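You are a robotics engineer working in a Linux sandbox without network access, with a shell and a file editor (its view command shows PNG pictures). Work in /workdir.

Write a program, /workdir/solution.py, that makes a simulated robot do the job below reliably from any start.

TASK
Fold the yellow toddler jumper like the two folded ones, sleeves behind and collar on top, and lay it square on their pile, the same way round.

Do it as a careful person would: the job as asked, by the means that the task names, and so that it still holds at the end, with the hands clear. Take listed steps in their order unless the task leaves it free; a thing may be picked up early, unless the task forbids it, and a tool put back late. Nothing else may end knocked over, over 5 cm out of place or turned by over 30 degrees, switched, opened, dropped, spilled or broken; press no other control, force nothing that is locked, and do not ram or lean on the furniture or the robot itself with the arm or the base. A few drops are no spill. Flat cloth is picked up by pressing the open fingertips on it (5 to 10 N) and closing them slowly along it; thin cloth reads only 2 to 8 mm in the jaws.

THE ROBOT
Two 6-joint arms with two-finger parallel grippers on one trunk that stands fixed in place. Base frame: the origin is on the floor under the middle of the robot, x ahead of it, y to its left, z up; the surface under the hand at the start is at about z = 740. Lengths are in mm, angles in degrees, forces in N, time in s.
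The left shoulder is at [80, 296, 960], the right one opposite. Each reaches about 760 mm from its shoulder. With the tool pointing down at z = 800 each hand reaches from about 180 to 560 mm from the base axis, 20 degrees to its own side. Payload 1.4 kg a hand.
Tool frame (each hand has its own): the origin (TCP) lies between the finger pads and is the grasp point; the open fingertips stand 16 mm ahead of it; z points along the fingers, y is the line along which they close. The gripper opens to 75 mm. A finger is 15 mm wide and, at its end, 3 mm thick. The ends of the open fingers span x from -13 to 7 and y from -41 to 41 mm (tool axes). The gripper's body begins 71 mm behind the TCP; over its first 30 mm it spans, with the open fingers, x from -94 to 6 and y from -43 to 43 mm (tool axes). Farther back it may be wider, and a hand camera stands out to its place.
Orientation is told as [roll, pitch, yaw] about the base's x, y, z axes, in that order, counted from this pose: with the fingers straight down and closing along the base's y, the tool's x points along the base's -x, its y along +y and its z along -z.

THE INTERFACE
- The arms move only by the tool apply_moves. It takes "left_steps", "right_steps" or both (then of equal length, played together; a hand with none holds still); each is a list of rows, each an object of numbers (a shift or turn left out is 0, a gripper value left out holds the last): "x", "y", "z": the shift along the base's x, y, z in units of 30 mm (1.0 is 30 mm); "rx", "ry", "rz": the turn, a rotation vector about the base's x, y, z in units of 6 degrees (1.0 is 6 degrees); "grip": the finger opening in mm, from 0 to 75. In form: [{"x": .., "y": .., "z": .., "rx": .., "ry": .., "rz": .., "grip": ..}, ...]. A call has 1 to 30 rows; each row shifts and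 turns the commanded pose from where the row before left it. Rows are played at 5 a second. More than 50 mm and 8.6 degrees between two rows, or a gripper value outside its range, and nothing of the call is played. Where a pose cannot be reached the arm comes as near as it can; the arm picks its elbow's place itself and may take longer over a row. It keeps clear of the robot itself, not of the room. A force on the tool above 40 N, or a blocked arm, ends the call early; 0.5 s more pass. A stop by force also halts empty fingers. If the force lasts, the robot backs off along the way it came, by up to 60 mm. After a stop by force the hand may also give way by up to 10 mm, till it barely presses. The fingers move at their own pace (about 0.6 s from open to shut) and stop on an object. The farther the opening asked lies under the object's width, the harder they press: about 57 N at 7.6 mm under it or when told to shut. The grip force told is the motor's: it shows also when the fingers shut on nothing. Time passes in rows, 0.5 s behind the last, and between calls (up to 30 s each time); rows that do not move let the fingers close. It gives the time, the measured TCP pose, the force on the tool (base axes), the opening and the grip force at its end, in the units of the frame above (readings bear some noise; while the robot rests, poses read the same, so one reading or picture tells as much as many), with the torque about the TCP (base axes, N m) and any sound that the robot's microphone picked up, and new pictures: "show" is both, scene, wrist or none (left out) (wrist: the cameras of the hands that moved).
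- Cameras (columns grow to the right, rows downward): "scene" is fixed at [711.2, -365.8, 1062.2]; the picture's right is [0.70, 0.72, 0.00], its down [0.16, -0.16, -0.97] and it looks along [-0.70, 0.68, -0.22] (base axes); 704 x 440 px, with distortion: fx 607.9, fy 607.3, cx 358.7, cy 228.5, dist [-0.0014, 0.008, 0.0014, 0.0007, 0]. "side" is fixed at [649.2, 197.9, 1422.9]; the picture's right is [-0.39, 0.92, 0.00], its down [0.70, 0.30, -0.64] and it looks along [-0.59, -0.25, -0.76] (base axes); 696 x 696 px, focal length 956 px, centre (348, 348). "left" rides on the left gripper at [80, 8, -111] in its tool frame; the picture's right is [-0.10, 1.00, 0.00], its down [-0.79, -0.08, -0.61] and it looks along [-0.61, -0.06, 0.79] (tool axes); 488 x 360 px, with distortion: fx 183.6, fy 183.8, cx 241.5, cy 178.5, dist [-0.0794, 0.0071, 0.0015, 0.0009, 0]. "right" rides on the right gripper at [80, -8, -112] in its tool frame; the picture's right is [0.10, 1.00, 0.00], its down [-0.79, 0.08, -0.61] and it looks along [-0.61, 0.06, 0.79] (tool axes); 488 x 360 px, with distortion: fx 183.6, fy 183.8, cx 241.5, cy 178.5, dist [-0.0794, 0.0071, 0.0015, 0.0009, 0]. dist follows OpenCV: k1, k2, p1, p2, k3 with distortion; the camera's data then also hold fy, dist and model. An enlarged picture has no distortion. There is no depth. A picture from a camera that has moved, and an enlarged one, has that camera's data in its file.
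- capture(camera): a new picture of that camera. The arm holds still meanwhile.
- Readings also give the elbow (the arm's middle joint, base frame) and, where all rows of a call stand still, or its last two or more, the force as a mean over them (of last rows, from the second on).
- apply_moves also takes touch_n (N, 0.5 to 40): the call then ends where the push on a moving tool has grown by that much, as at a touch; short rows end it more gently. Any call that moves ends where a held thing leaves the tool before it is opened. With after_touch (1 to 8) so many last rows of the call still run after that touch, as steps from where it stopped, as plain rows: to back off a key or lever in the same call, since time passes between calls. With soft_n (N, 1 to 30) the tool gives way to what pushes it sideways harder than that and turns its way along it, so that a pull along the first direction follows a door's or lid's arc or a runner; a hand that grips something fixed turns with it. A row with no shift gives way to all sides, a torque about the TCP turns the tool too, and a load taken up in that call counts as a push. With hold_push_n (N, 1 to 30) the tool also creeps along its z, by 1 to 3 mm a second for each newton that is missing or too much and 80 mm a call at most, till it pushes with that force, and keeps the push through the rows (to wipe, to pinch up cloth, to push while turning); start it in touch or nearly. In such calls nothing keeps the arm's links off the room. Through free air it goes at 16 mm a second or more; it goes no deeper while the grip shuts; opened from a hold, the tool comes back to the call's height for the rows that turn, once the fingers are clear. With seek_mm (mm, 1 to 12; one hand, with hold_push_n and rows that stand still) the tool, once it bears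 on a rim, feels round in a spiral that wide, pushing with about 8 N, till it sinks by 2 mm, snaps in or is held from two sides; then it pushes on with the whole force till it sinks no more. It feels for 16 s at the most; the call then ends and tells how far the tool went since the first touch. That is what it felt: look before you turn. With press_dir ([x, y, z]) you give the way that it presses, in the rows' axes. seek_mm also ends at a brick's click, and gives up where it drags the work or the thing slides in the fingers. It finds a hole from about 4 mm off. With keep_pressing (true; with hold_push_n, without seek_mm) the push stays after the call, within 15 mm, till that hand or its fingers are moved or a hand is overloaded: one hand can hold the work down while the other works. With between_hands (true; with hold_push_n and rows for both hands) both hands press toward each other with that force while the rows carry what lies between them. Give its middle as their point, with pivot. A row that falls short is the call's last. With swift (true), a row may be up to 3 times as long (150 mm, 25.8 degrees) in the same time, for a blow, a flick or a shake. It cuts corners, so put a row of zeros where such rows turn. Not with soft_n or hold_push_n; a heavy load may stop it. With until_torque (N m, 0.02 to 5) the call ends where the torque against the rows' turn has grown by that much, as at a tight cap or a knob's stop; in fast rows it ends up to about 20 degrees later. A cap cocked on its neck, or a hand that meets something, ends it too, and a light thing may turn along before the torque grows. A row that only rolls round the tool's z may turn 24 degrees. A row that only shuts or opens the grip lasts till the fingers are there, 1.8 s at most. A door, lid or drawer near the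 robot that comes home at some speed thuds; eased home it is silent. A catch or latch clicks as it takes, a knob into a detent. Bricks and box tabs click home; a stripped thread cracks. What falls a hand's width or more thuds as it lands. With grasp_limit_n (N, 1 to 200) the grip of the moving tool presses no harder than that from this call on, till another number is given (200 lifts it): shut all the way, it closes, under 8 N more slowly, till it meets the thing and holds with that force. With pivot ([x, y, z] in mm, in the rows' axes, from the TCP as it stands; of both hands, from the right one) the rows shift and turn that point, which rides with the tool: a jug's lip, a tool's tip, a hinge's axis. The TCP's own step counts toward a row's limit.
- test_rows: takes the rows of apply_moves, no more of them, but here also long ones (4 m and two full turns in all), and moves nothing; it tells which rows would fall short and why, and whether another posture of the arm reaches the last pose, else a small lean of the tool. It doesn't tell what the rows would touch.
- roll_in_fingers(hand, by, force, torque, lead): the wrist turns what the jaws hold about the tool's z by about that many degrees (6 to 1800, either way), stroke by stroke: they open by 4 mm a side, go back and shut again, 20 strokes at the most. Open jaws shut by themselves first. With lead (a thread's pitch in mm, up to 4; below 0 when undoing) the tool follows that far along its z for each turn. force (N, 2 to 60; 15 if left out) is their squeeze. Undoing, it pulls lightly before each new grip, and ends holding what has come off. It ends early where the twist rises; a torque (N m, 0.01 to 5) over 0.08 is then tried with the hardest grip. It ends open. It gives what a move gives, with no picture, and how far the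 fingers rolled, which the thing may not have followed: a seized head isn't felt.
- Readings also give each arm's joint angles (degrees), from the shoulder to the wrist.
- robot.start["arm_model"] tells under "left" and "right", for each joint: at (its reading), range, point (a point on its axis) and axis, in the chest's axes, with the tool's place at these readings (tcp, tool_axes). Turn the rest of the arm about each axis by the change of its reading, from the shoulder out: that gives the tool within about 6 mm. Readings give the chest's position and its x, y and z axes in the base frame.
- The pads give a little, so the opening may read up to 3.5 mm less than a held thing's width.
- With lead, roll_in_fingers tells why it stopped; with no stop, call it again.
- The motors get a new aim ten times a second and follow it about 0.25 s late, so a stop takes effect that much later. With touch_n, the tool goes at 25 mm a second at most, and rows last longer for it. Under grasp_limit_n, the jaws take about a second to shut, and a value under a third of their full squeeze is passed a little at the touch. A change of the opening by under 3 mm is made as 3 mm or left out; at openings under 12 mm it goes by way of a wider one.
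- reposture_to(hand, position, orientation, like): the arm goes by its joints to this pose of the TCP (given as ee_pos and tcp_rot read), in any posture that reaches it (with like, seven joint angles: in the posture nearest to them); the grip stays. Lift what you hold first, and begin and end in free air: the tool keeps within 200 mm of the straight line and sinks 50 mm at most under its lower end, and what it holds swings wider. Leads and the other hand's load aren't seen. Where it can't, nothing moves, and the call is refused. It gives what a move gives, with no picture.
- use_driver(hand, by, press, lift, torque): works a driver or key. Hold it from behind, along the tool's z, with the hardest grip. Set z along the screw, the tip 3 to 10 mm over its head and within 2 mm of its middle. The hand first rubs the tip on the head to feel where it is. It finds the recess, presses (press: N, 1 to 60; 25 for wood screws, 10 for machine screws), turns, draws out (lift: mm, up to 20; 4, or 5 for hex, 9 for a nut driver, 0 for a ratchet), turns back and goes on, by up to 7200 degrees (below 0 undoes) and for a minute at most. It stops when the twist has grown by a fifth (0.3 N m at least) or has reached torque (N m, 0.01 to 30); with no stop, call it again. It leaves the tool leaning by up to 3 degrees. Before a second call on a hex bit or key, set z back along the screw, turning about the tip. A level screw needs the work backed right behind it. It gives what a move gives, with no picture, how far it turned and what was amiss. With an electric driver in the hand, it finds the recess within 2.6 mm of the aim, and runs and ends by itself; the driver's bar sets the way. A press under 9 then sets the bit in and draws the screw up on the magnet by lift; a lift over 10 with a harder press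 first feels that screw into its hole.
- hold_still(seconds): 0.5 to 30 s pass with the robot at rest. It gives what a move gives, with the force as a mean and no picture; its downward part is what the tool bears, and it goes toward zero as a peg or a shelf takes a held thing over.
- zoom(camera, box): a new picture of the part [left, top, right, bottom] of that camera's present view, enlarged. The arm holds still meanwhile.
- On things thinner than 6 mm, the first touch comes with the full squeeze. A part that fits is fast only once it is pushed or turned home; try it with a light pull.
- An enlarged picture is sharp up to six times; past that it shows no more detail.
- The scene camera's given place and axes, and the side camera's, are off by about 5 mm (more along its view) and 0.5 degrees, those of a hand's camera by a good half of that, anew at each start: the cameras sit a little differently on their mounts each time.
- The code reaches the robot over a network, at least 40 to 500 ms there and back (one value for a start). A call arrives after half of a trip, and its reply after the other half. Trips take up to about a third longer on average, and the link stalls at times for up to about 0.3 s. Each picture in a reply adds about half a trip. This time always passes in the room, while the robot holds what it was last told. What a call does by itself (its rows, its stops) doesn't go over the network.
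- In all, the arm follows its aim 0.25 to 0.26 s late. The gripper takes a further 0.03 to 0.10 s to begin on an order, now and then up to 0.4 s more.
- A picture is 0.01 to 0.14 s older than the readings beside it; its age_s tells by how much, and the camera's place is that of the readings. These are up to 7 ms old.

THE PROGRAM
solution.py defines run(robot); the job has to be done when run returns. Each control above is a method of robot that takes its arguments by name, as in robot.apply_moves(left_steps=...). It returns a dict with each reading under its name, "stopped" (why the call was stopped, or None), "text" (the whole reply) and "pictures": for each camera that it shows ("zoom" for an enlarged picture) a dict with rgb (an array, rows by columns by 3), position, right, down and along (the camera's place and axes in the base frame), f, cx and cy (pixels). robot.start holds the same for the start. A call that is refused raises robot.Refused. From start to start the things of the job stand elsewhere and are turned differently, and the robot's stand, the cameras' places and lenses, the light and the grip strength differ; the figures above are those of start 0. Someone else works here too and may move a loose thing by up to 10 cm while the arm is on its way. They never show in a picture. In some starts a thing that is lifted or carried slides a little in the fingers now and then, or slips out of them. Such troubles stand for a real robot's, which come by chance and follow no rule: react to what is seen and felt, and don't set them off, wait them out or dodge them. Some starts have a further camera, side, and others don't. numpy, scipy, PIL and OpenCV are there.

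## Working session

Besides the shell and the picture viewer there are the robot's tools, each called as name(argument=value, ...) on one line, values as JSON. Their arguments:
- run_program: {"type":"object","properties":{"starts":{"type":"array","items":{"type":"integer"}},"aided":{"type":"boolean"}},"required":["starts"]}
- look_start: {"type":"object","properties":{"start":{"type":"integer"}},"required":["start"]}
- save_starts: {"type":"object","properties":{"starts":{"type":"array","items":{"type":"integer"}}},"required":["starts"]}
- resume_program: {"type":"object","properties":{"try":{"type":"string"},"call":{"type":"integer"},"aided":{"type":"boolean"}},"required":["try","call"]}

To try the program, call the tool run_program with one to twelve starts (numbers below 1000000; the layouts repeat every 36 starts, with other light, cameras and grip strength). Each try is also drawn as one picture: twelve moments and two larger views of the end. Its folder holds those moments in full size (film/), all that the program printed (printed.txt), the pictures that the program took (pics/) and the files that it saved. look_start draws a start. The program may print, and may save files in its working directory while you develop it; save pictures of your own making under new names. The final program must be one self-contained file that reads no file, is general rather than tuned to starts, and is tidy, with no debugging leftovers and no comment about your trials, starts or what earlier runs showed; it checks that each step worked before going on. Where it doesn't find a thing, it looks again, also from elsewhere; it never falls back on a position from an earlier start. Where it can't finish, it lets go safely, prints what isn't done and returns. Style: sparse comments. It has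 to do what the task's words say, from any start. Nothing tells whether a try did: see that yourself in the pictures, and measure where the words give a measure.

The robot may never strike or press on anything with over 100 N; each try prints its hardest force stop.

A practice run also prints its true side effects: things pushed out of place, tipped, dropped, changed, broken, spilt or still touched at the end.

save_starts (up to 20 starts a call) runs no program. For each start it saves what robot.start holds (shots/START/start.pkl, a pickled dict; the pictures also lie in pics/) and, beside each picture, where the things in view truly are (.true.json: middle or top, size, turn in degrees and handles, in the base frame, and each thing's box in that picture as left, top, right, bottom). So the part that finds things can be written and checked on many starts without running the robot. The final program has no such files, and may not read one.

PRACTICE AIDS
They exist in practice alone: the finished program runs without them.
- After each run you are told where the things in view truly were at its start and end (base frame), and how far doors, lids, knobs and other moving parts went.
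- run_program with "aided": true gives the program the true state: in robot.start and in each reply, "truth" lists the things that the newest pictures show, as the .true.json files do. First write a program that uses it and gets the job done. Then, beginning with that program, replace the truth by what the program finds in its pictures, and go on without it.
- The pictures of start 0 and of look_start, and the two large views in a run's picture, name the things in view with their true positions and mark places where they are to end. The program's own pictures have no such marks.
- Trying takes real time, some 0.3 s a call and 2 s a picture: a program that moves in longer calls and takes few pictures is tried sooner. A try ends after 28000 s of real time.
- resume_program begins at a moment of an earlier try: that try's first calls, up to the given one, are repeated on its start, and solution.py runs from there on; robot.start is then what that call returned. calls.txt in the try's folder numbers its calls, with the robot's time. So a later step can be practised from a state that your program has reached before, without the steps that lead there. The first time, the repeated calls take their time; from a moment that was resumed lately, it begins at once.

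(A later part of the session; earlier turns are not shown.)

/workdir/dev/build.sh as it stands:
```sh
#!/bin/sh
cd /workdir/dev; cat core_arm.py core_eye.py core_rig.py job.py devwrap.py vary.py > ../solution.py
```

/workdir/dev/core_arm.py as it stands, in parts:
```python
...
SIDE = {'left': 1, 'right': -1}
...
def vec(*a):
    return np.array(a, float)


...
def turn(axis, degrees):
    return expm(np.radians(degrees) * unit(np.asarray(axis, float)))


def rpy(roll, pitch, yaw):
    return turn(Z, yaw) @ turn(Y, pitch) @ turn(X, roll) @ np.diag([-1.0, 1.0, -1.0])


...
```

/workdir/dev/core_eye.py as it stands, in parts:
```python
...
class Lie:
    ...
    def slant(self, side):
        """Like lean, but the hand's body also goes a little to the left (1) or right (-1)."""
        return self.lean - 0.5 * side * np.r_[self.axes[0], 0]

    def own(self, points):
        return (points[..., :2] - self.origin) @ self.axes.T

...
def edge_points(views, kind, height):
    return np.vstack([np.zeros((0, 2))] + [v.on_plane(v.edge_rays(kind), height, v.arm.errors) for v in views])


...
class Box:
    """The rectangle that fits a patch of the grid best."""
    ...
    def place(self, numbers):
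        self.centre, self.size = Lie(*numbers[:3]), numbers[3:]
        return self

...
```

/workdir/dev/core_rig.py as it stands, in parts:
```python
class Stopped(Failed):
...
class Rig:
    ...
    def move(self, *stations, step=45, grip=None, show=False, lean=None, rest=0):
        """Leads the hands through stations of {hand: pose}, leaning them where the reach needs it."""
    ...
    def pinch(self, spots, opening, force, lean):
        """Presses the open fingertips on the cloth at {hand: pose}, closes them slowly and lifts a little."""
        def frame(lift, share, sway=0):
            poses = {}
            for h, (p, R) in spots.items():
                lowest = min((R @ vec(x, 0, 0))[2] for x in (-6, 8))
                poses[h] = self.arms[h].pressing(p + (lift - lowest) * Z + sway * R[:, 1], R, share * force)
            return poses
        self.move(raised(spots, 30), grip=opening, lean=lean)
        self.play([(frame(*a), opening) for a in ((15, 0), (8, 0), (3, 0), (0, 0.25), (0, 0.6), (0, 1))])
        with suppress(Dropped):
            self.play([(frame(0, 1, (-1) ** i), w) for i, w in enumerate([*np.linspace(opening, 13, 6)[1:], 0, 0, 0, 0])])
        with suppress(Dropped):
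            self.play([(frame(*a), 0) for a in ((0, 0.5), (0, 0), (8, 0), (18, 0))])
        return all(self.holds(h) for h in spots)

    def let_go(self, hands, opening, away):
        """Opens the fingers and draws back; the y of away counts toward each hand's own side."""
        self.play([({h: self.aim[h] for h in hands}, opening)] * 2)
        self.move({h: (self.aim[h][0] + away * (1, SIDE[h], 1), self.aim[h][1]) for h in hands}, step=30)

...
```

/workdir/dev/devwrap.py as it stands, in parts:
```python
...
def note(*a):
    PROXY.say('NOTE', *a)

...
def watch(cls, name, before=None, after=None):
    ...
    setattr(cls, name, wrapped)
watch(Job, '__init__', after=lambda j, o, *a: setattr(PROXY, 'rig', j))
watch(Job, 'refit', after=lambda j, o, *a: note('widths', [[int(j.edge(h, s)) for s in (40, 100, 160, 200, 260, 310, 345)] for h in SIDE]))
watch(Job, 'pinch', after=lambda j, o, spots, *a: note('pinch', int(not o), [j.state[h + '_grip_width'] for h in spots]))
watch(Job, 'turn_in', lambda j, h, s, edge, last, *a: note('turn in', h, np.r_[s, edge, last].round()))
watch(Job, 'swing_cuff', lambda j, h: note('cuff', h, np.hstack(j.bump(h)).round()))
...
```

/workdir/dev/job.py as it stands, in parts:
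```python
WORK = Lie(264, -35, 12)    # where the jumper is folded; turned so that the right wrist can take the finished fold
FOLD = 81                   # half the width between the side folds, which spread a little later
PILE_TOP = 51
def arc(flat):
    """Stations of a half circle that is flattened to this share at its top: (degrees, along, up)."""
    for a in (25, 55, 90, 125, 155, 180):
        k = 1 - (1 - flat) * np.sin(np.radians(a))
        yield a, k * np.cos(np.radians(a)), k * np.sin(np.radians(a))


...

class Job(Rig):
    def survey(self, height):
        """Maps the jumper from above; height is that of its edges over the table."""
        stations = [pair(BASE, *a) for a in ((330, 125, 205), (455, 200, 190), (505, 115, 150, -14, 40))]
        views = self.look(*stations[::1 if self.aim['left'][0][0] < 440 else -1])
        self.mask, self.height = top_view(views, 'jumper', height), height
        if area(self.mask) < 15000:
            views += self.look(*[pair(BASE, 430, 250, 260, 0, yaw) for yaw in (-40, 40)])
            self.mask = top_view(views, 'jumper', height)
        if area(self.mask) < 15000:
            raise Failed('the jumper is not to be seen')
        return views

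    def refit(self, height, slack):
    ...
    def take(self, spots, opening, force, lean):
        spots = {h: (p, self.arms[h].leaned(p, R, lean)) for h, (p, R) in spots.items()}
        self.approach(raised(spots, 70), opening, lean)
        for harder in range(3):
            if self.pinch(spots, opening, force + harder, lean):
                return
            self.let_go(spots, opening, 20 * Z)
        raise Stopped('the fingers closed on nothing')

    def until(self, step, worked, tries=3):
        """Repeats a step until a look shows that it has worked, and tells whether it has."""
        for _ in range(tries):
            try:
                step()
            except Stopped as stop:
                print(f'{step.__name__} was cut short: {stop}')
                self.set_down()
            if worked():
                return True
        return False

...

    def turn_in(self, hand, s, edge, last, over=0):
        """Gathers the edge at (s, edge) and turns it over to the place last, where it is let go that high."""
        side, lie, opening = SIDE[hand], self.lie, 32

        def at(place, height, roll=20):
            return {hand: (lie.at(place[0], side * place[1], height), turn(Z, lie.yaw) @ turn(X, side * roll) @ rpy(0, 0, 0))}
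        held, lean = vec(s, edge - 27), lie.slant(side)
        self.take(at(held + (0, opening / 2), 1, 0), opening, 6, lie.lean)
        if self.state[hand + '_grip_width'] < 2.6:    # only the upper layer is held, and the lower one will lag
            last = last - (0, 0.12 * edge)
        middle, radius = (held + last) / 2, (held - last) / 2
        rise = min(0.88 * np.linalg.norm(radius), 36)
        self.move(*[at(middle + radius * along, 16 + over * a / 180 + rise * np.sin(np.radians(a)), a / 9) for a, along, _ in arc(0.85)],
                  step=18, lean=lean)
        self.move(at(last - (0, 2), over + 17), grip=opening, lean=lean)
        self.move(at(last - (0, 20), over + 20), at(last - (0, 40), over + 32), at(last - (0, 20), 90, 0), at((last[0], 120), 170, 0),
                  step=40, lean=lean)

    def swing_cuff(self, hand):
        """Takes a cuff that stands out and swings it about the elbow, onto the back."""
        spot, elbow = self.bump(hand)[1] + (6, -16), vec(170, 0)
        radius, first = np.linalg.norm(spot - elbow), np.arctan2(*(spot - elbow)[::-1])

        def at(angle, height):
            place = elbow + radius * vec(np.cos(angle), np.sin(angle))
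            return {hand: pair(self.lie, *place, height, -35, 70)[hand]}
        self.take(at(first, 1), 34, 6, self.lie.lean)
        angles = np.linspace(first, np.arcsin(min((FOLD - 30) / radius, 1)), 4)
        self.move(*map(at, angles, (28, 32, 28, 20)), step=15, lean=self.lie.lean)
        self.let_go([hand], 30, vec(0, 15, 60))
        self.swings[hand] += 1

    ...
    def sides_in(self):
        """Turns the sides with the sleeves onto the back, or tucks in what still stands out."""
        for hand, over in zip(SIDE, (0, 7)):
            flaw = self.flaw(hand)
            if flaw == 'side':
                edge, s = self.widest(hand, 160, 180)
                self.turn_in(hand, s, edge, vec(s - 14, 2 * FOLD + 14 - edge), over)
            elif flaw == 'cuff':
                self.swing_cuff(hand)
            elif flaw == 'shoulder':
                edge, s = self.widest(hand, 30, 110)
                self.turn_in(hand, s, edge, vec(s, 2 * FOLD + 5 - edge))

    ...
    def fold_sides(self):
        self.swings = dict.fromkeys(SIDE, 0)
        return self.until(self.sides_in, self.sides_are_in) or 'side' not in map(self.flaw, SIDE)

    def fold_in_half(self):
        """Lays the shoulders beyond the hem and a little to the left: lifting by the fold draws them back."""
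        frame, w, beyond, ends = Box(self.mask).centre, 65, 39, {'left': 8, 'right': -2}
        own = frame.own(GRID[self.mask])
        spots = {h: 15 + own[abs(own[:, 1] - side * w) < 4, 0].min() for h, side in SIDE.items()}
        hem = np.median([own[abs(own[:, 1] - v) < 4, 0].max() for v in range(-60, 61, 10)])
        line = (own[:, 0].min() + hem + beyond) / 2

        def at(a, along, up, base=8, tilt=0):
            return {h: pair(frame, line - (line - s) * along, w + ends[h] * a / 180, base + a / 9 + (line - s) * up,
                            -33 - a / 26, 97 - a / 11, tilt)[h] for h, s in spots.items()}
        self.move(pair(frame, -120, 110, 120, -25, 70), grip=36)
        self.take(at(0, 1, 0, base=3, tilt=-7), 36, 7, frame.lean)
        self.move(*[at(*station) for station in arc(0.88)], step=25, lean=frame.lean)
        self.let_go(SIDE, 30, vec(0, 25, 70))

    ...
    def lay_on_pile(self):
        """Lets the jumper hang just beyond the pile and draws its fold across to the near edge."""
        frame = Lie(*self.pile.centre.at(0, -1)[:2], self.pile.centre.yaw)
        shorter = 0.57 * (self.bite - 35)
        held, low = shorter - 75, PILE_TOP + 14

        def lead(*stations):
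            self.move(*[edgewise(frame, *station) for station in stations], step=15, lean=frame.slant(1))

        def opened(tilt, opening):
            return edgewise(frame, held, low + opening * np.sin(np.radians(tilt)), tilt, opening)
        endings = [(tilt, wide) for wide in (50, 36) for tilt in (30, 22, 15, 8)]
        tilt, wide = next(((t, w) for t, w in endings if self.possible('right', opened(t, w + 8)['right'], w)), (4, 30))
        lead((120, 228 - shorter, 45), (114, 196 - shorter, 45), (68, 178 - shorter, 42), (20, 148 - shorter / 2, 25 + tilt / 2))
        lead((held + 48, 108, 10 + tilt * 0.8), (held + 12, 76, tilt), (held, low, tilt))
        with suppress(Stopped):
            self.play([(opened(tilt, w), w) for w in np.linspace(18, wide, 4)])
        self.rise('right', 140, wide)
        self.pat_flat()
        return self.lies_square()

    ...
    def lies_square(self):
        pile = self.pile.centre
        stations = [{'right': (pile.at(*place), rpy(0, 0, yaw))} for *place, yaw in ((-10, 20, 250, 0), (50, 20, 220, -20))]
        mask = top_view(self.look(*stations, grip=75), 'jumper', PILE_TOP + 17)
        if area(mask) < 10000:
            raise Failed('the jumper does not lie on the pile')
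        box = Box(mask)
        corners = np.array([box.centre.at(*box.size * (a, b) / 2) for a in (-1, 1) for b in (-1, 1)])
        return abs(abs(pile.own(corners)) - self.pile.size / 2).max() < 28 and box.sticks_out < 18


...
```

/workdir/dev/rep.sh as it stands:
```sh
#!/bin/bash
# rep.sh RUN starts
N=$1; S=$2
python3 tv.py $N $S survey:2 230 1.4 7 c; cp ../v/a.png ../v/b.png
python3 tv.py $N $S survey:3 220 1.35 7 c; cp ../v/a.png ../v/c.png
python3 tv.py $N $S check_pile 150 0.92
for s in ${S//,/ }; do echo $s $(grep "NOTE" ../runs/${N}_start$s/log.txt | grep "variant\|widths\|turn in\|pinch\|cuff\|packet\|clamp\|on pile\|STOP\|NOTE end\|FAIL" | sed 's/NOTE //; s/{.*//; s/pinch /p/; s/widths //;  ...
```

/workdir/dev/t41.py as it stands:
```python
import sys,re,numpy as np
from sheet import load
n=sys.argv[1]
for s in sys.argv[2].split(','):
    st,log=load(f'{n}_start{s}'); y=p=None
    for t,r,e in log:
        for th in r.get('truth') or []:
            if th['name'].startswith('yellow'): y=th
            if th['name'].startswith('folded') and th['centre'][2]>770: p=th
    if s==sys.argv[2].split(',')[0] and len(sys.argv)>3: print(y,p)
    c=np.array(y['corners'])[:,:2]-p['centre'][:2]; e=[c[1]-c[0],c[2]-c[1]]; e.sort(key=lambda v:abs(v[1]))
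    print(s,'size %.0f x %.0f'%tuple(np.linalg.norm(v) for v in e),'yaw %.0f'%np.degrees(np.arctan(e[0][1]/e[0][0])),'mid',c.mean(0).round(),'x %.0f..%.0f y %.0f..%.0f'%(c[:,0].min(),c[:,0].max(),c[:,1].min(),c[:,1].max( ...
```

```bash
cd /workdir/dev; cp job.py job_034.py; cp core_rig.py core_rig_034.py; grep -c "turn in" ../runs/03[0-4]_start*/log.txt | grep -v ":2$"; grep "turn in" ../runs/032_start126/log.txt
python3 - <<'E'
s=open('job.py').read()
s=s.replace("FOLD = 81 ","FOLD = 82 ")
s=s.replace("self.pile.centre.at(0, -1)[:2]","self.pile.centre.at(0, 1)[:2]")
s=s.replace("Box(self.mask).centre, 65, 39,","Box(self.mask).centre, 65, 32,")
s=s.replace("min((FOLD - 30) / radius, 1)","min((FOLD - 38) / radius, 1)")
s=s.replace("""        for harder in range(3):
            if self.pinch(spots, opening, force + harder, lean):
                return
            self.let_go(spots, opening, 20 * Z)
        raise Stopped('the fingers closed on nothing')
""","""        harder, self.misses = min(self.misses, 2), self.misses + 1
        if not self.pinch(spots, opening, force + harder, lean):
            raise Stopped('the fingers closed on nothing')
        self.misses = 0
""")
s=s.replace("worked, tries=3):","worked, tries=6):")
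s=s.replace("""class Job(Rig):
""","""class Job(Rig):
    def __init__(self, robot):
        super().__init__(robot)
        self.misses, self.swings = 0, dict.fromkeys(SIDE, 0)

""")
s=s.replace("""        self.swings = dict.fromkeys(SIDE, 0)
        return self.until""","""        return self.until""")
a=s.index("    def turn_in("); b=s.index("    def swing_cuff")
s=s[:a]+'''    def turn_in(self, hand, s, edge, back, over=0):
        """Turns the edge at (s, edge) over, that far back and onto cloth that high, and draws it on till the fold is in place."""
        side, lie, opening = SIDE[hand], self.lie, 32

        def at(place, height, roll=0):
            return {hand: (lie.at(place[0], side * place[1], height), turn(Z, lie.yaw) @ turn(X, side * roll) @ rpy(0, 0, 0))}
        held, short, lean = vec(s, edge - 27), vec(s - back, 2 * FOLD + 42 - edge), lie.slant(side)
        self.take(at(held + (0, opening / 2), 1), opening, 6, lie.lean)
        middle, radius = (held + short) / 2, (held - short) / 2
        rise = min(0.88 * np.linalg.norm(radius), 34)
        stations = [at(middle + radius * along, 16 + (over + 10) * a / 180 + rise * np.sin(np.radians(a))) for a, along, _ in arc(0.85)]
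        self.move(*stations[:-1], step=18, lean=lean)
        fold = lie.own(edge_points(self.look(stations[-1], grip=None, lean=lean), 'jumper', 8)) * (1, side)
        fold = fold[(abs(fold[:, 0] - max(s - 30, 90)) < 60) & (fold[:, 1] > 40), 1]
        last = short - (0, np.clip(1.8 * (np.median(fold) - FOLD), 2, 75) if len(fold) > 4 else 28)
        self.move(at((short + last) / 2, over + 25, 10), at(last, over + 16, 20), step=18, lean=lean)
        self.move(at(last - (0, 2), over + 17, 20), grip=opening, lean=lean)
        self.move(at(last - (0, 20), over + 20, 20), at(last - (0, 40), over + 32, 20), at(last - (0, 20), 90), at((last[0], 120), 170),
                  step=40, lean=lean)

'''+s[b:]
s=s.replace("self.turn_in(hand, s, edge, vec(s - 14, 2 * FOLD + 14 - edge), over)","self.turn_in(hand, s, edge, 14, over)")
s=s.replace("self.turn_in(hand, s, edge, vec(s, 2 * FOLD + 5 - edge))","self.turn_in(hand, s, edge, 0)")
s=s.replace("return abs(abs(pile.own(corners)) - self.pile.size / 2).max() < 28 and box.sticks_out < 18",
"edges = self.pile.size / 2 + 6    # the pile's rounded edges look shorter than they are\n        return abs(abs(pile.own(corners)) - edges).max() < 25 and box.sticks_out < 18")
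open('job.py','w').write(s)
s=open('core_rig.py').read()
s=s.replace("((15, 0), (8, 0), (3, 0), (0, 0.25), (0, 0.6), (0, 1))","((16, 0), (9, 0), (5, 0), (2, 0), (0, 0.08), (0, 0.22), (0, 0.4), (0, 0.65), (0, 1))")
open('core_rig.py','w').write(s)
d=open('devwrap.py').read()
d=d.replace("lambda j, h, s, edge, last, *a: note('turn in', h, np.r_[s, edge, last].round()))","lambda j, h, s, edge, *a: note('turn in', h, np.r_[s, edge].round()))")
d=d.replace("watch(Job, '__init__', after","watch(Rig, '__init__', after")
open('devwrap.py','w').write(d)
E
cat > vary.py <<'E'


def vary(start):
    plain = Job.look
    def look(self, *stations, **k):
        views = plain(self, *stations, **k)
        f = sys._getframe(1)
        if f.f_code.co_name == 'turn_in':
            L = f.f_locals
            fold = L['lie'].own(edge_points(views, 'jumper', 8)) * (1, L['side'])
            prof = [np.median(w) if len(w := fold[(abs(fold[:, 0] - s) < 12) & (fold[:, 1] > 40), 1]) else 0 for s in (80, 104, 128, 152, 176, 200, 224)]
            fold = fold[(abs(fold[:, 0] - max(L['s'] - 30, 90)) < 60) & (fold[:, 1] > 40), 1]
            note('held fold', len(fold), np.round(np.median(fold), 1) if len(fold) else 0, np.round(prof).astype(int))
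        return views
    Job.look = look
E
sed -i 's/variant\\|widths/variant\\|held fold\\|widths/' rep.sh
./build.sh; V=1 timeout 550 python3 fake.py 0 2>&1 | tail -22
```

```text
../runs/031_start111/log.txt:3
NOTE turn in left [157. 181. 142.   3.]
NOTE turn in right [152. 191. 137.  -7.]
NOTE jumper [546.5  99.7 180. ] [array([ 0. ,  0.2, -0.4,  0.4,  0. ,  0. ]), array([ 0. ,  0.2, -0.4,  0.4, -0. , -0. ])]
NOTE pinch 0 [4, 4]
NOTE widths [[138, 162, 188, 176, 150, 140, 136], [137, 161, 185, 177, 147, 139, 133]]
NOTE pinch 0 [4, 4]
NOTE widths [[147, 179, 203, 199, 176, 156, 132], [148, 179, 202, 200, 176, 157, 133]]
NOTE turn in left [180. 208.]
NOTE pinch 0 [4]
NOTE held fold 4 193.9 [  0   0   0   0   0 194 183]
NOTE turn in right [180. 207.]
NOTE pinch 0 [4]
NOTE held fold 63 189.7 [166 176 185 195 201 193 184]
NOTE widths [[91, 90, 89, 89, 89, 89, 89], [92, 91, 91, 90, 91, 90, 91]]
NOTE strip middle [443.   3.] yaw 12.1 size 357 x 181 out 8
NOTE pinch 0 [4, 4]
NOTE pile middle [ 303. -453.] yaw 0.1 size 172 x 172 out 1
NOTE packet middle [553.  26.] yaw 12.1 size 189 x 182 out 2
NOTE clamp 4
NOTE on pile middle [ 308. -453.] yaw 0.0 size 190 x 184 out 1 off [5. 0.]
start 0
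  hands close 66 ['sides_in', 'turn_in'] [327. 286. 925.] [ 450. -118.  925.]
The jumper lies folded on the pile.
  time 230 calls 94
```

run_program(starts=[155,156,157,158,159,160,161,162,163,164,180,186], aided=true)

```text
start 155: the program ran to its end; ended at 268 s after 119 calls; force stops 0; side effects: none; picture: runs/035_start155/film.png
truly, at the start (base frame, mm): yellow toddler jumper middle [363.0, 50.0, 742.0], its own corners (two of the hem, then the upper outer ends) [[262.0, 403.0, 746.0], [262.0, -303.0, 746.0], [505.0, -114.0, 741.0], [505.0, 214.0, 741.0]], the middle of its top edge [546.0, 50.0, 742.0], 100% lying open; folded toddler jumper middle [302.0, -454.0, 778.0], turned -89.0 degrees; folded toddler jumper middle [296.0, -447.0, 753.0], turned -91.0 degrees
truly, at the end (base frame, mm): yellow toddler jumper middle [282.0, -451.0, 803.0], its own corners (two of the hem, then the upper outer ends) [[316.0, -385.0, 805.0], [318.0, -476.0, 799.0], [338.0, -529.0, 800.0], [360.0, -408.0, 803.0]], the middle of its top edge [387.0, -457.0, 799.0], 25% lying open; folded toddler jumper middle [302.0, -454.0, 778.0], turned -89.0 degrees; folded toddler jumper middle [296.0, -447.0, 753.0], turned -91.0 degrees; green muslin middle [358.0, -751.0, 758.0], its own corners [[346.0, -754.0, 741.0], [320.0, -832.0, 741.0], [426.0, -805.0, 741.0], [457.0, -673.0, 741.0]], 29% lying open
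The jumper lies folded on the pile.

start 156: the program ran to its end; ended at 378 s after 142 calls; force stops 0; side effects: none; picture: runs/035_start156/film.png
truly, at the start (base frame, mm): yellow toddler jumper middle [463.0, 50.0, 742.0], its own corners (two of the hem, then the upper outer ends) [[362.0, 403.0, 746.0], [362.0, -303.0, 746.0], [605.0, -115.0, 741.0], [605.0, 214.0, 741.0]], the middle of its top edge [646.0, 50.0, 742.0], 100% lying open
truly, at the end (base frame, mm): yellow toddler jumper middle [384.0, -457.0, 804.0], its own corners (two of the hem, then the upper outer ends) [[395.0, -399.0, 803.0], [391.0, -542.0, 790.0], [472.0, -504.0, 792.0], [471.0, -410.0, 797.0]], the middle of its top edge [495.0, -459.0, 791.0], 24% lying open; folded toddler jumper middle [402.0, -454.0, 778.0], turned -89.0 degrees; folded toddler jumper middle [396.0, -447.0, 753.0], turned -91.0 degrees; green muslin middle [458.0, -751.0, 758.0], its own corners [[446.0, -754.0, 741.0], [420.0, -832.0, 741.0], [526.0, -805.0, 741.0], [557.0, -673.0, 741.0]], 29% lying open
The jumper lies folded on the pile.

start 157: the program ran to its end; ended at 235 s after 101 calls; force stops 0; side effects: none; picture: runs/035_start157/film.png
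truly, at the start (base frame, mm): yellow toddler jumper middle [413.0, -50.0, 742.0], its own corners (two of the hem, then the upper outer ends) [[312.0, 303.0, 746.0], [312.0, -403.0, 746.0], [555.0, -215.0, 741.0], [555.0, 114.0, 741.0]], the middle of its top edge [596.0, -50.0, 742.0], 100% lying open; folded toddler jumper middle [352.0, -554.0, 778.0], turned -89.0 degrees
truly, at the end (base frame, mm): yellow toddler jumper middle [329.0, -557.0, 803.0], its own corners (two of the hem, then the upper outer ends) [[360.0, -519.0, 796.0], [375.0, -596.0, 796.0], [402.0, -614.0, 803.0], [402.0, -517.0, 796.0]], the middle of its top edge [430.0, -563.0, 802.0], 24% lying open; folded toddler jumper middle [352.0, -554.0, 778.0], turned -89.0 degrees; folded toddler jumper middle [346.0, -547.0, 753.0], turned -91.0 degrees; green muslin middle [408.0, -851.0, 758.0], its own corners [[396.0, -854.0, 741.0], [370.0, -932.0, 741.0], [476.0, -905.0, 741.0], [507.0, -773.0, 741.0]], 29% lying open
The jumper lies folded on the pile.

start 158: the program ran to its end; ended at 253 s after 112 calls; force stops 0; side effects: none; picture: runs/035_start158/film.png
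truly, at the start (base frame, mm): yellow toddler jumper middle [363.0, -50.0, 742.0], its own corners (two of the hem, then the upper outer ends) [[262.0, 303.0, 746.0], [262.0, -403.0, 746.0], [505.0, -214.0, 741.0], [505.0, 114.0, 741.0]], the middle of its top edge [546.0, -50.0, 742.0], 100% lying open; folded toddler jumper middle [302.0, -554.0, 778.0], turned -89.0 degrees; folded toddler jumper middle [296.0, -547.0, 753.0], turned -91.0 degrees
truly, at the end (base frame, mm): yellow toddler jumper middle [284.0, -553.0, 803.0], its own corners (two of the hem, then the upper outer ends) [[314.0, -517.0, 796.0], [329.0, -615.0, 802.0], [362.0, -602.0, 797.0], [348.0, -493.0, 797.0]], the middle of its top edge [389.0, -546.0, 796.0], 25% lying open; folded toddler jumper middle [302.0, -554.0, 778.0], turned -89.0 degrees; folded toddler jumper middle [296.0, -547.0, 753.0], turned -91.0 degrees; green muslin middle [358.0, -851.0, 758.0], its own corners [[346.0, -854.0, 741.0], [320.0, -932.0, 741.0], [426.0, -905.0, 741.0], [457.0, -773.0, 741.0]], 29% lying open
The jumper lies folded on the pile.

start 159: the program ran to its end; ended at 249 s after 110 calls; force stops 0; side effects: none; picture: runs/035_start159/film.png
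truly, at the start (base frame, mm): yellow toddler jumper middle [463.0, -100.0, 742.0], its own corners (two of the hem, then the upper outer ends) [[362.0, 253.0, 746.0], [362.0, -453.0, 746.0], [605.0, -265.0, 741.0], [605.0, 64.0, 741.0]], the middle of its top edge [646.0, -100.0, 742.0], 100% lying open; folded toddler jumper middle [402.0, -604.0, 778.0], turned -89.0 degrees; folded toddler jumper middle [396.0, -597.0, 753.0], turned -91.0 degrees
truly, at the end (base frame, mm): yellow toddler jumper middle [387.0, -603.0, 803.0], its own corners (two of the hem, then the upper outer ends) [[433.0, -558.0, 799.0], [412.0, -646.0, 796.0], [479.0, -656.0, 797.0], [460.0, -552.0, 800.0]], the middle of its top edge [497.0, -602.0, 787.0], 25% lying open; folded toddler jumper middle [402.0, -604.0, 778.0], turned -89.0 degrees; folded toddler jumper middle [396.0, -597.0, 753.0], turned -91.0 degrees; green muslin middle [458.0, -901.0, 758.0], its own corners [[446.0, -904.0, 741.0], [420.0, -982.0, 741.0], [526.0, -955.0, 741.0], [557.0, -823.0, 741.0]], 29% lying open
The jumper lies folded on the pile.

start 160: the program ran to its end; ended at 297 s after 112 calls; force stops 0; side effects: none; picture: runs/035_start160/film.png
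truly, at the start (base frame, mm): yellow toddler jumper middle [413.0, 50.0, 742.0], its own corners (two of the hem, then the upper outer ends) [[312.0, 403.0, 746.0], [312.0, -303.0, 746.0], [555.0, -115.0, 741.0], [555.0, 214.0, 741.0]], the middle of its top edge [596.0, 50.0, 742.0], 100% lying open; folded toddler jumper middle [352.0, -454.0, 778.0], turned -89.0 degrees; folded toddler jumper middle [346.0, -447.0, 753.0], turned -91.0 degrees
truly, at the end (base frame, mm): yellow toddler jumper middle [329.0, -447.0, 803.0], its own corners (two of the hem, then the upper outer ends) [[358.0, -392.0, 802.0], [358.0, -508.0, 804.0], [412.0, -492.0, 798.0], [405.0, -400.0, 802.0]], the middle of its top edge [438.0, -439.0, 793.0], 25% lying open; folded toddler jumper middle [352.0, -454.0, 778.0], turned -89.0 degrees; folded toddler jumper middle [346.0, -447.0, 753.0], turned -91.0 degrees; green muslin middle [408.0, -751.0, 758.0], its own corners [[396.0, -754.0, 741.0], [370.0, -832.0, 741.0], [476.0, -805.0, 741.0], [507.0, -673.0, 741.0]], 29% lying open
The jumper lies folded on the pile.

start 161: the program ran to its end; ended at 268 s after 126 calls; force stops 0; side effects: none; picture: runs/035_start161/film.png
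truly, at the start (base frame, mm): yellow toddler jumper middle [413.0, 0.0, 742.0], its own corners (two of the hem, then the upper outer ends) [[312.0, 353.0, 746.0], [312.0, -353.0, 746.0], [555.0, -165.0, 741.0], [555.0, 164.0, 741.0]], the middle of its top edge [596.0, 0.0, 742.0], 100% lying open; folded toddler jumper middle [352.0, -504.0, 778.0], turned -89.0 degrees; folded toddler jumper middle [346.0, -497.0, 753.0], turned -91.0 degrees
truly, at the end (base frame, mm): yellow toddler jumper middle [333.0, -502.0, 804.0], its own corners (two of the hem, then the upper outer ends) [[357.0, -449.0, 802.0], [344.0, -565.0, 805.0], [414.0, -543.0, 799.0], [419.0, -460.0, 798.0]], the middle of its top edge [443.0, -510.0, 791.0], 24% lying open; folded toddler jumper middle [352.0, -504.0, 778.0], turned -89.0 degrees; folded toddler jumper middle [346.0, -497.0, 753.0], turned -91.0 degrees; green muslin middle [408.0, -801.0, 758.0], its own corners [[396.0, -804.0, 741.0], [370.0, -882.0, 741.0], [476.0, -855.0, 741.0], [507.0, -723.0, 741.0]], 29% lying open
clamp_fold was cut short: the fingers did not shut evenly on the fold
The jumper lies folded on the pile.

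start 162: the program ran to its end; ended at 274 s after 113 calls; force stops 0; side effects: none; picture: runs/035_start162/film.png
truly, at the start (base frame, mm): yellow toddler jumper middle [363.0, -100.0, 742.0], its own corners (two of the hem, then the upper outer ends) [[262.0, 253.0, 746.0], [262.0, -453.0, 746.0], [505.0, -264.0, 741.0], [505.0, 64.0, 741.0]], the middle of its top edge [546.0, -100.0, 742.0], 100% lying open; folded toddler jumper middle [302.0, -604.0, 778.0], turned -89.0 degrees; folded toddler jumper middle [296.0, -597.0, 753.0], turned -91.0 degrees
truly, at the end (base frame, mm): yellow toddler jumper middle [288.0, -609.0, 803.0], its own corners (two of the hem, then the upper outer ends) [[302.0, -529.0, 803.0], [321.0, -646.0, 801.0], [371.0, -667.0, 802.0], [371.0, -564.0, 798.0]], the middle of its top edge [397.0, -616.0, 788.0], 25% lying open; folded toddler jumper middle [302.0, -604.0, 778.0], turned -89.0 degrees; folded toddler jumper middle [296.0, -597.0, 753.0], turned -91.0 degrees; green muslin middle [358.0, -901.0, 758.0], its own corners [[346.0, -904.0, 741.0], [320.0, -982.0, 741.0], [426.0, -955.0, 741.0], [457.0, -823.0, 741.0]], 29% lying open
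The jumper lies folded on the pile.

start 163: the program ran to its end; ended at 251 s after 112 calls; force stops 0; side effects: none; picture: runs/035_start163/film.png
truly, at the start (base frame, mm): yellow toddler jumper middle [463.0, -50.0, 742.0], its own corners (two of the hem, then the upper outer ends) [[362.0, 303.0, 746.0], [362.0, -403.0, 746.0], [605.0, -215.0, 741.0], [605.0, 114.0, 741.0]], the middle of its top edge [646.0, -50.0, 742.0], 100% lying open
truly, at the end (base frame, mm): yellow toddler jumper middle [384.0, -556.0, 803.0], its own corners (two of the hem, then the upper outer ends) [[423.0, -550.0, 796.0], [389.0, -647.0, 804.0], [466.0, -619.0, 803.0], [457.0, -497.0, 800.0]], the middle of its top edge [491.0, -546.0, 792.0], 24% lying open; folded toddler jumper middle [402.0, -554.0, 778.0], turned -89.0 degrees; folded toddler jumper middle [396.0, -547.0, 753.0], turned -91.0 degrees; green muslin middle [458.0, -851.0, 758.0], its own corners [[446.0, -854.0, 741.0], [420.0, -932.0, 741.0], [526.0, -905.0, 741.0], [557.0, -773.0, 741.0]], 29% lying open
The jumper lies folded on the pile.

start 164: the program ran to its end; ended at 245 s after 114 calls; force stops 0; side effects: none; picture: runs/035_start164/film.png
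truly, at the start (base frame, mm): yellow toddler jumper middle [363.0, 50.0, 742.0], its own corners (two of the hem, then the upper outer ends) [[262.0, 403.0, 746.0], [262.0, -303.0, 746.0], [505.0, -114.0, 741.0], [505.0, 214.0, 741.0]], the middle of its top edge [546.0, 50.0, 742.0], 100% lying open; folded toddler jumper middle [302.0, -454.0, 778.0], turned -89.0 degrees
truly, at the end (base frame, mm): yellow toddler jumper middle [284.0, -454.0, 803.0], its own corners (two of the hem, then the upper outer ends) [[332.0, -421.0, 797.0], [303.0, -531.0, 804.0], [367.0, -517.0, 804.0], [356.0, -400.0, 797.0]], the middle of its top edge [389.0, -451.0, 796.0], 25% lying open; folded toddler jumper middle [302.0, -454.0, 778.0], turned -89.0 degrees; folded toddler jumper middle [296.0, -447.0, 753.0], turned -91.0 degrees; green muslin middle [358.0, -751.0, 758.0], its own corners [[346.0, -754.0, 741.0], [320.0, -832.0, 741.0], [426.0, -805.0, 741.0], [457.0, -673.0, 741.0]], 29% lying open
The jumper lies folded on the pile.

start 180: the program ran to its end; ended at 292 s after 128 calls; force stops 0; side effects: none; picture: runs/035_start180/film.png
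truly, at the start (base frame, mm): yellow toddler jumper middle [359.0, 101.0, 742.0], its own corners (two of the hem, then the upper outer ends) [[259.0, 454.0, 746.0], [257.0, -252.0, 746.0], [500.0, -64.0, 741.0], [501.0, 265.0, 741.0]], the middle of its top edge [542.0, 100.0, 742.0], 100% lying open; folded toddler jumper middle [302.0, -454.0, 778.0], turned -89.0 degrees; folded toddler jumper middle [296.0, -447.0, 753.0], turned -91.0 degrees
truly, at the end (base frame, mm): yellow toddler jumper middle [280.0, -459.0, 803.0], its own corners (two of the hem, then the upper outer ends) [[272.0, -377.0, 805.0], [302.0, -536.0, 806.0], [343.0, -515.0, 800.0], [348.0, -413.0, 796.0]], the middle of its top edge [379.0, -468.0, 806.0], 24% lying open; folded toddler jumper middle [301.0, -454.0, 778.0], turned -89.0 degrees; folded toddler jumper middle [295.0, -447.0, 753.0], turned -92.0 degrees; green muslin middle [358.0, -751.0, 758.0], its own corners [[346.0, -754.0, 741.0], [320.0, -832.0, 741.0], [426.0, -805.0, 741.0], [457.0, -673.0, 741.0]], 29% lying open
clamp_fold was cut short: the fingers did not shut evenly on the fold
The jumper lies folded on the pile.

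start 186: the program ran to its end; ended at 293 s after 126 calls; force stops 0; side effects: none; picture: runs/035_start186/film.png
truly, at the start (base frame, mm): yellow toddler jumper middle [463.0, -100.0, 742.0], its own corners (two of the hem, then the upper outer ends) [[362.0, 253.0, 746.0], [362.0, -453.0, 746.0], [605.0, -265.0, 741.0], [605.0, 64.0, 741.0]], the middle of its top edge [646.0, -100.0, 742.0], 100% lying open; folded toddler jumper middle [402.0, -604.0, 778.0], turned -89.0 degrees; folded toddler jumper middle [396.0, -597.0, 753.0], turned -91.0 degrees
truly, at the end (base frame, mm): yellow toddler jumper middle [390.0, -601.0, 804.0], its own corners (two of the hem, then the upper outer ends) [[415.0, -528.0, 808.0], [425.0, -672.0, 808.0], [442.0, -667.0, 801.0], [476.0, -550.0, 804.0]], the middle of its top edge [490.0, -604.0, 799.0], 23% lying open; folded toddler jumper middle [399.0, -604.0, 778.0], turned -89.0 degrees; folded toddler jumper middle [393.0, -597.0, 753.0], turned -92.0 degrees; green muslin middle [458.0, -901.0, 758.0], its own corners [[446.0, -904.0, 741.0], [420.0, -982.0, 741.0], [526.0, -955.0, 741.0], [557.0, -823.0, 741.0]], 29% lying open
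clamp_fold was cut short: the fingers did not shut evenly on the fold
The jumper lies folded on the pile.
```

```bash
cd /workdir/dev; S=155,156,157,158,159,160,161,162,163,164,180,186; ./rep.sh 035 $S | cut -c1-800; python3 t41.py 035 $S
```

```text
155 p0 [3.5,3.5];p0 [2.3,2.3];[[156,177,201,210,192,183,121],[155,185,203,209,184,163,130]];left [180. 209.];p0 [4.1];held fold 35 85.9 [96 91 86 85 0 0 86];right [180. 205.];p0 [3.8];held fold 64 92.1 [96 93 92 91 92 93 93];[[98,89,82,84,109,87,85],[90,89,88,89,91,94,95]];cuff left [ 21. 255. 110.];p0 [3.8];[[98,88,84,86,86,88,87],[90,89,88,89,91,94,96]];p0 [3.2,1.7];packet [541. 13.] yaw 10.0 size 172 x 198 out 8;clamp 8.7;on pile [ 298. -455.] yaw -0.4 size 172 x 192 out 8 off [-2. -3.];
156 p0 [3.6,4.0];p0 [1.9,2.3];[[170,183,211,204,190,176,133],[116,165,170,180,161,146,112]];left [170. 212.];p0 [4.4];held fold 10 90.8 [92 90 0 0 0 88 0];right [180. 174.];p0 [4.0];held fold 38 131.5 [132 133 124 92 0 88 119];[[80,82,90,95,102,103,105],[84,73,57,104,57,53,53]];cuff left [ 11. 232. 110.];p0 [2.5];cuff right [ 48. 220. 107.];p0 [3.8];[[80,82,90,95,99,104,107],[84,72,57,53,82,53,51]];cuff right [ 30. 252. 84.];p0 [4.2];[[80,82,90,94,99,105,107],[83,71,57,54,72,53,53]];cuff right [ 20. 270. 73.];p0 [4.2];[[80,82,90,95,98,104,107],[84,73,57,53,54,59,51]];p0 [2.9,2.5];packet [545. 21.] yaw 8.9 size 183 x 171 out 19;clamp 7.8;on pile [ 398. -448.] yaw 0.8 size 177 x 180 out 6 off [-2. -1.];
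157 p0 [3.4,3.7];p0 [2.0,2.0];[[164,186,204,208,186,167,133],[148,170,183,190,171,159,124]];left [180. 211.];p0 [3.7];held fold 3 97.7 [99 98 0 0 0 0 93];right [180. 192.];p0 [3.7];held fold 62 101.0 [108 104 100 100 101 101 101];[[86,88,84,88,91,97,100],[93,91,89,92,91,94,93]];p0 [2.0,3.1];packet [537. 21.] yaw 13.1 size 173 x 197 out 9;clamp 8.2;on pile [ 344. -559.] yaw -0.1 size 171 x 189 out 9 off [-5. -6.];
158 p0 [3.6,3.6];p0 [2.0,2.1];[[166,182,196,185,166,153,126],[148,173,187,199,173,157,124]];left [175. 197.];p0 [2.5];held fold 54 92.9 [100 94 93 92 92 93 94];right [180. 198.];p0 [4.3];held fold 64 89.7 [95 92 91 89 89 87 87];[[95,89,85,88,92,94,94],[93,91,88,87,102,90,88]];cuff right [ 16. 272. 103.];p0 [4.1];[[95,89,85,88,93,95,97],[95,95,92,92,91,88,88]];p0 [1.8,3.6];packet [538. 20.] yaw 15.0 size 173 x 198 out 9;clamp 8.4;on pile [ 295. -554.] yaw 0.6 size 174 x 190 out 7 off [-1. 2.];
159 p0 [3.7,3.3];p0 [2.6,1.9];[[149,174,189,198,180,161,146],[163,186,207,213,193,173,132]];left [180. 195.];p0 [4.1];held fold 49 89.9 [97 92 90 89 90 90 90];right [180. 212.];p0 [3.7];held fold 65 87.2 [90 88 87 86 86 87 88];[[92,89,84,87,94,96,92],[91,88,88,88,89,89,89]];cuff left [ 12. 288. 103.];p0 [4.1];[[92,91,86,89,88,89,89],[90,88,88,89,89,88,89]];p0 [1.9,2.6];packet [547. 29.] yaw 14.8 size 186 x 198 out 9;clamp 8.1;on pile [ 402. -602.] yaw 3.0 size 176 x 190 out 9 off [1. 1.];
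160 p0 [3.6,3.6];p0 [2.1,2.1];[[159,173,183,173,157,135,124],[158,189,205,213,193,175,129]];left [165. 183.];p0 [4.0];held fold 18 85.8 [88 86 83 0 0 0 0];right [180. 210.];p0 [5.0];held fold 66 87.5 [91 90 88 87 87 87 88];[[85,85,84,88,90,86,83],[94,90,86,87,105,91,92]];cuff right [ 20. 248. 110.];p0 [4.0];[[86,84,84,88,90,85,84],[95,92,89,91,90,93,95]];p0 [3.1,2.9];packet [540. 30.] yaw 9.7 size 180 x 195 out 7;clamp 9.9;on pile [ 341. -450.] yaw 3.9 size 177 x 190 out 7 off [-4. 4.];
161 p0 [3.6,3.7];p0 [1.8,2.1];[[151,169,191,198,181,170,121],[161,188,202,210,190,171,134]];left [180. 198.];p0 [3.9];held fold 11 94.6 [ 98 95 92 0 0 0 107];right [180. 205.];p0 [5.0];held fold 63 92.4 [95 94 93 92 92 91 91];[[89,88,83,86,112,85,84],[86,86,86,87,88,92,91]];cuff left [ 27. 250. 116.];p0 [2.1];[[90,88,85,87,84,84,84],[86,87,87,88,89,93,92]];p0 [2.5,2.2];packet [548. 23.] yaw 9.2 size 178 x 187 out 10;STOP clamp_fold Stopped('the fingers did not shut evenly on the fold');packet [550. 20.] yaw 10.9 size 179 x 186 out 7;clamp 8.2;on pile [ 349. -503.] yaw 0.2 size 178 x 181 out 8 off [ 0. -1.];
162 p0 [3.2,3.2];p0 [2.3,2.1];[[156,182,205,218,205,192,184],[158,179,196,193,170,154,130]];left [180. 215.];p0 [3.6];held fold 13 93.4 [ 96 93 0 0 85 102 128];right [175. 200.];p0 [4.2];held fold 65 84.2 [89 87 85 82 82 83 87];[[95,86,80,98,108,91,93],[93,90,87,88,92,97,104]];cuff left [ 26. 222. 119.];p0 [3.2];[[91,86,80,87,89,93,94],[93,91,88,89,93,96,104]];p0 [3.2,3.6];packet [543. 14.] yaw 12.8 size 177 x 193 out 14;clamp 7.4;on pile [ 296. -610.] yaw -2.1 size 175 x 186 out 7 off [ 2. -5.];
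163 p0 [3.2,3.2];p0 [2.5,2.5];[[167,189,209,215,191,173,131],[148,173,186,194,174,161,122]];left [180. 216.];p0 [4.1];held fold 64 84.5 [100 92 85 83 81 82 85];right [180. 197.];p0 [4.9];held fold 65 85.7 [90 88 86 85 85 86 84];[[98,89,84,85,87,92,93],[93,88,84,84,112,85,85]];cuff right [ 25. 252. 114.];p0 [3.1];[[98,89,84,85,87,91,92],[94,89,87,85,82,82,82]];p0 [2.2,4.1];packet [541. 21.] yaw 15.4 size 175 x 190 out 9;clamp 7.9;on pile [ 398. -548.] yaw -1.7 size 170 x 192 out 8 off [-2. 4.];
164 p0 [2.5,4.0];p0 [2.1,2.1];[[161,184,204,210,186,168,129],[148,179,195,201,180,162,121]];left [180. 211.];p0 [4.0];held fold 12 85.6 [ 0 0 0 0 85 86 87];right [180. 198.];p0 [4.2];held fold 68 89.6 [97 94 90 88 88 88 88];[[98,88,88,90,92,95,95],[97,94,89,88,105,88,85]];cuff right [ 17. 260. 106.];p0 [1.9];[[95,89,88,91,93,95,96],[98,95,92,91,87,84,83]];p0 [1.9,3.8];packet [540. 22.] yaw 15.2 size 177 x 195 out 8;clamp 8.0;on pile [ 293. -455.] yaw -0.5 size 174 x 194 out 8 off [-2. 0.];
180 p0 [3.6,3.6];p0 [2.2,2.5];[[162,178,198,195,180,166,126],[161,181,202,211,192,177,124]];left [180. 202.];p0 [3.6];held fold 61 92.1 [97 95 94 92 91 91 92];right [180. 208.];p0 [4.0];held fold 64 90.3 [ 95 92 90 90 90 90 118];[[92,92,90,93,93,96,96],[90,88,85,93,105,88,89]];cuff right [ 26. 222. 115.];p0 [3.6];[[92,91,91,92,95,96,97],[92,90,88,88,91,90,91]];p0 [1.8,1.8];packet [534. 30.] yaw 13.7 size 172 x 199 out 9;STOP clamp_fold Stopped('the fingers did not shut evenly on the fold');packet [535. 28.] yaw 14.6 size 173 x 198 out 9;clamp 8.6;on pile [ 297. -464.] yaw -0.9 size 169 x 193 out 11 off [-3. -8.];
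186 p0 [3.6,3.9];p0 [2.1,2.1];[[160,179,191,185,170,162,128],[162,182,199,205,182,162,126]];left [170. 191.];p0 [5.1];held fold 19 87.0 [ 94 87 83 0 0 87 119];right [180. 204.];p0 [3.9];held fold 64 89.3 [97 93 90 88 87 88 88];[[95,87,82,92,113,74,72],[95,91,88,89,90,93,94]];cuff left [ 34. 230. 124.];p0 [3.3];[[94,84,79,78,74,68,67],[95,91,89,89,91,95,95]];p0 [3.9,1.8];packet [536. 8.] yaw 2.8 size 169 x 184 out 9;STOP clamp_fold Stopped('the fingers did not shut evenly on the fold');packet [548. 12.] yaw 3.8 size 171 x 184 out 9;clamp 8.7;on pile [ 395. -607.] yaw 0.3 size 172 x 184 out 9 off [ 4. -2.];
155 size 165 x 184 yaw -2 mid [-3.  6.] x -85..82 y -89..99 top 824.0 neck [85. -3.]
156 size 168 x 198 yaw -13 mid [-7.  7.] x -93..82 y -100..98 top 827.0 neck [93. -5.]
157 size 157 x 199 yaw 1 mid [-11.  -3.] x -87..71 y -106..93 top 824.0 neck [78. -9.]
158 size 167 x 188 yaw -1 mid [-4.  4.] x -86..81 y -90..98 top 820.0 neck [87.  8.]
159 size 166 x 198 yaw -4 mid [1. 2.] x -81..85 y -98..100 top 821.0 neck [95.  2.]
160 size 158 x 179 yaw 3 mid [-8.  0.] x -99..79 y -93..93 top 824.0 neck [86. 15.]
161 size 163 x 185 yaw -1 mid [-0.  0.] x -86..84 y -93..92 top 823.0 neck [91. -6.]
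162 size 167 x 189 yaw -3 mid [ 0. -2.] x -80..87 y -103..94 top 822.0 neck [ 95. -12.]
163 size 160 x 196 yaw -4 mid [-4.  7.] x -85..75 y -91..105 top 827.0 neck [89.  8.]
164 size 160 x 202 yaw -7 mid [-7.  2.] x -87..74 y -102..100 top 821.0 neck [87.  3.]
180 size 166 x 181 yaw 2 mid [-2. -2.] x -86..82 y -92..89 top 824.0 neck [ 78. -14.]
186 size 164 x 184 yaw 3 mid [5. 5.] x -79..95 y -88..103 top 828.0 neck [91.  0.]
```

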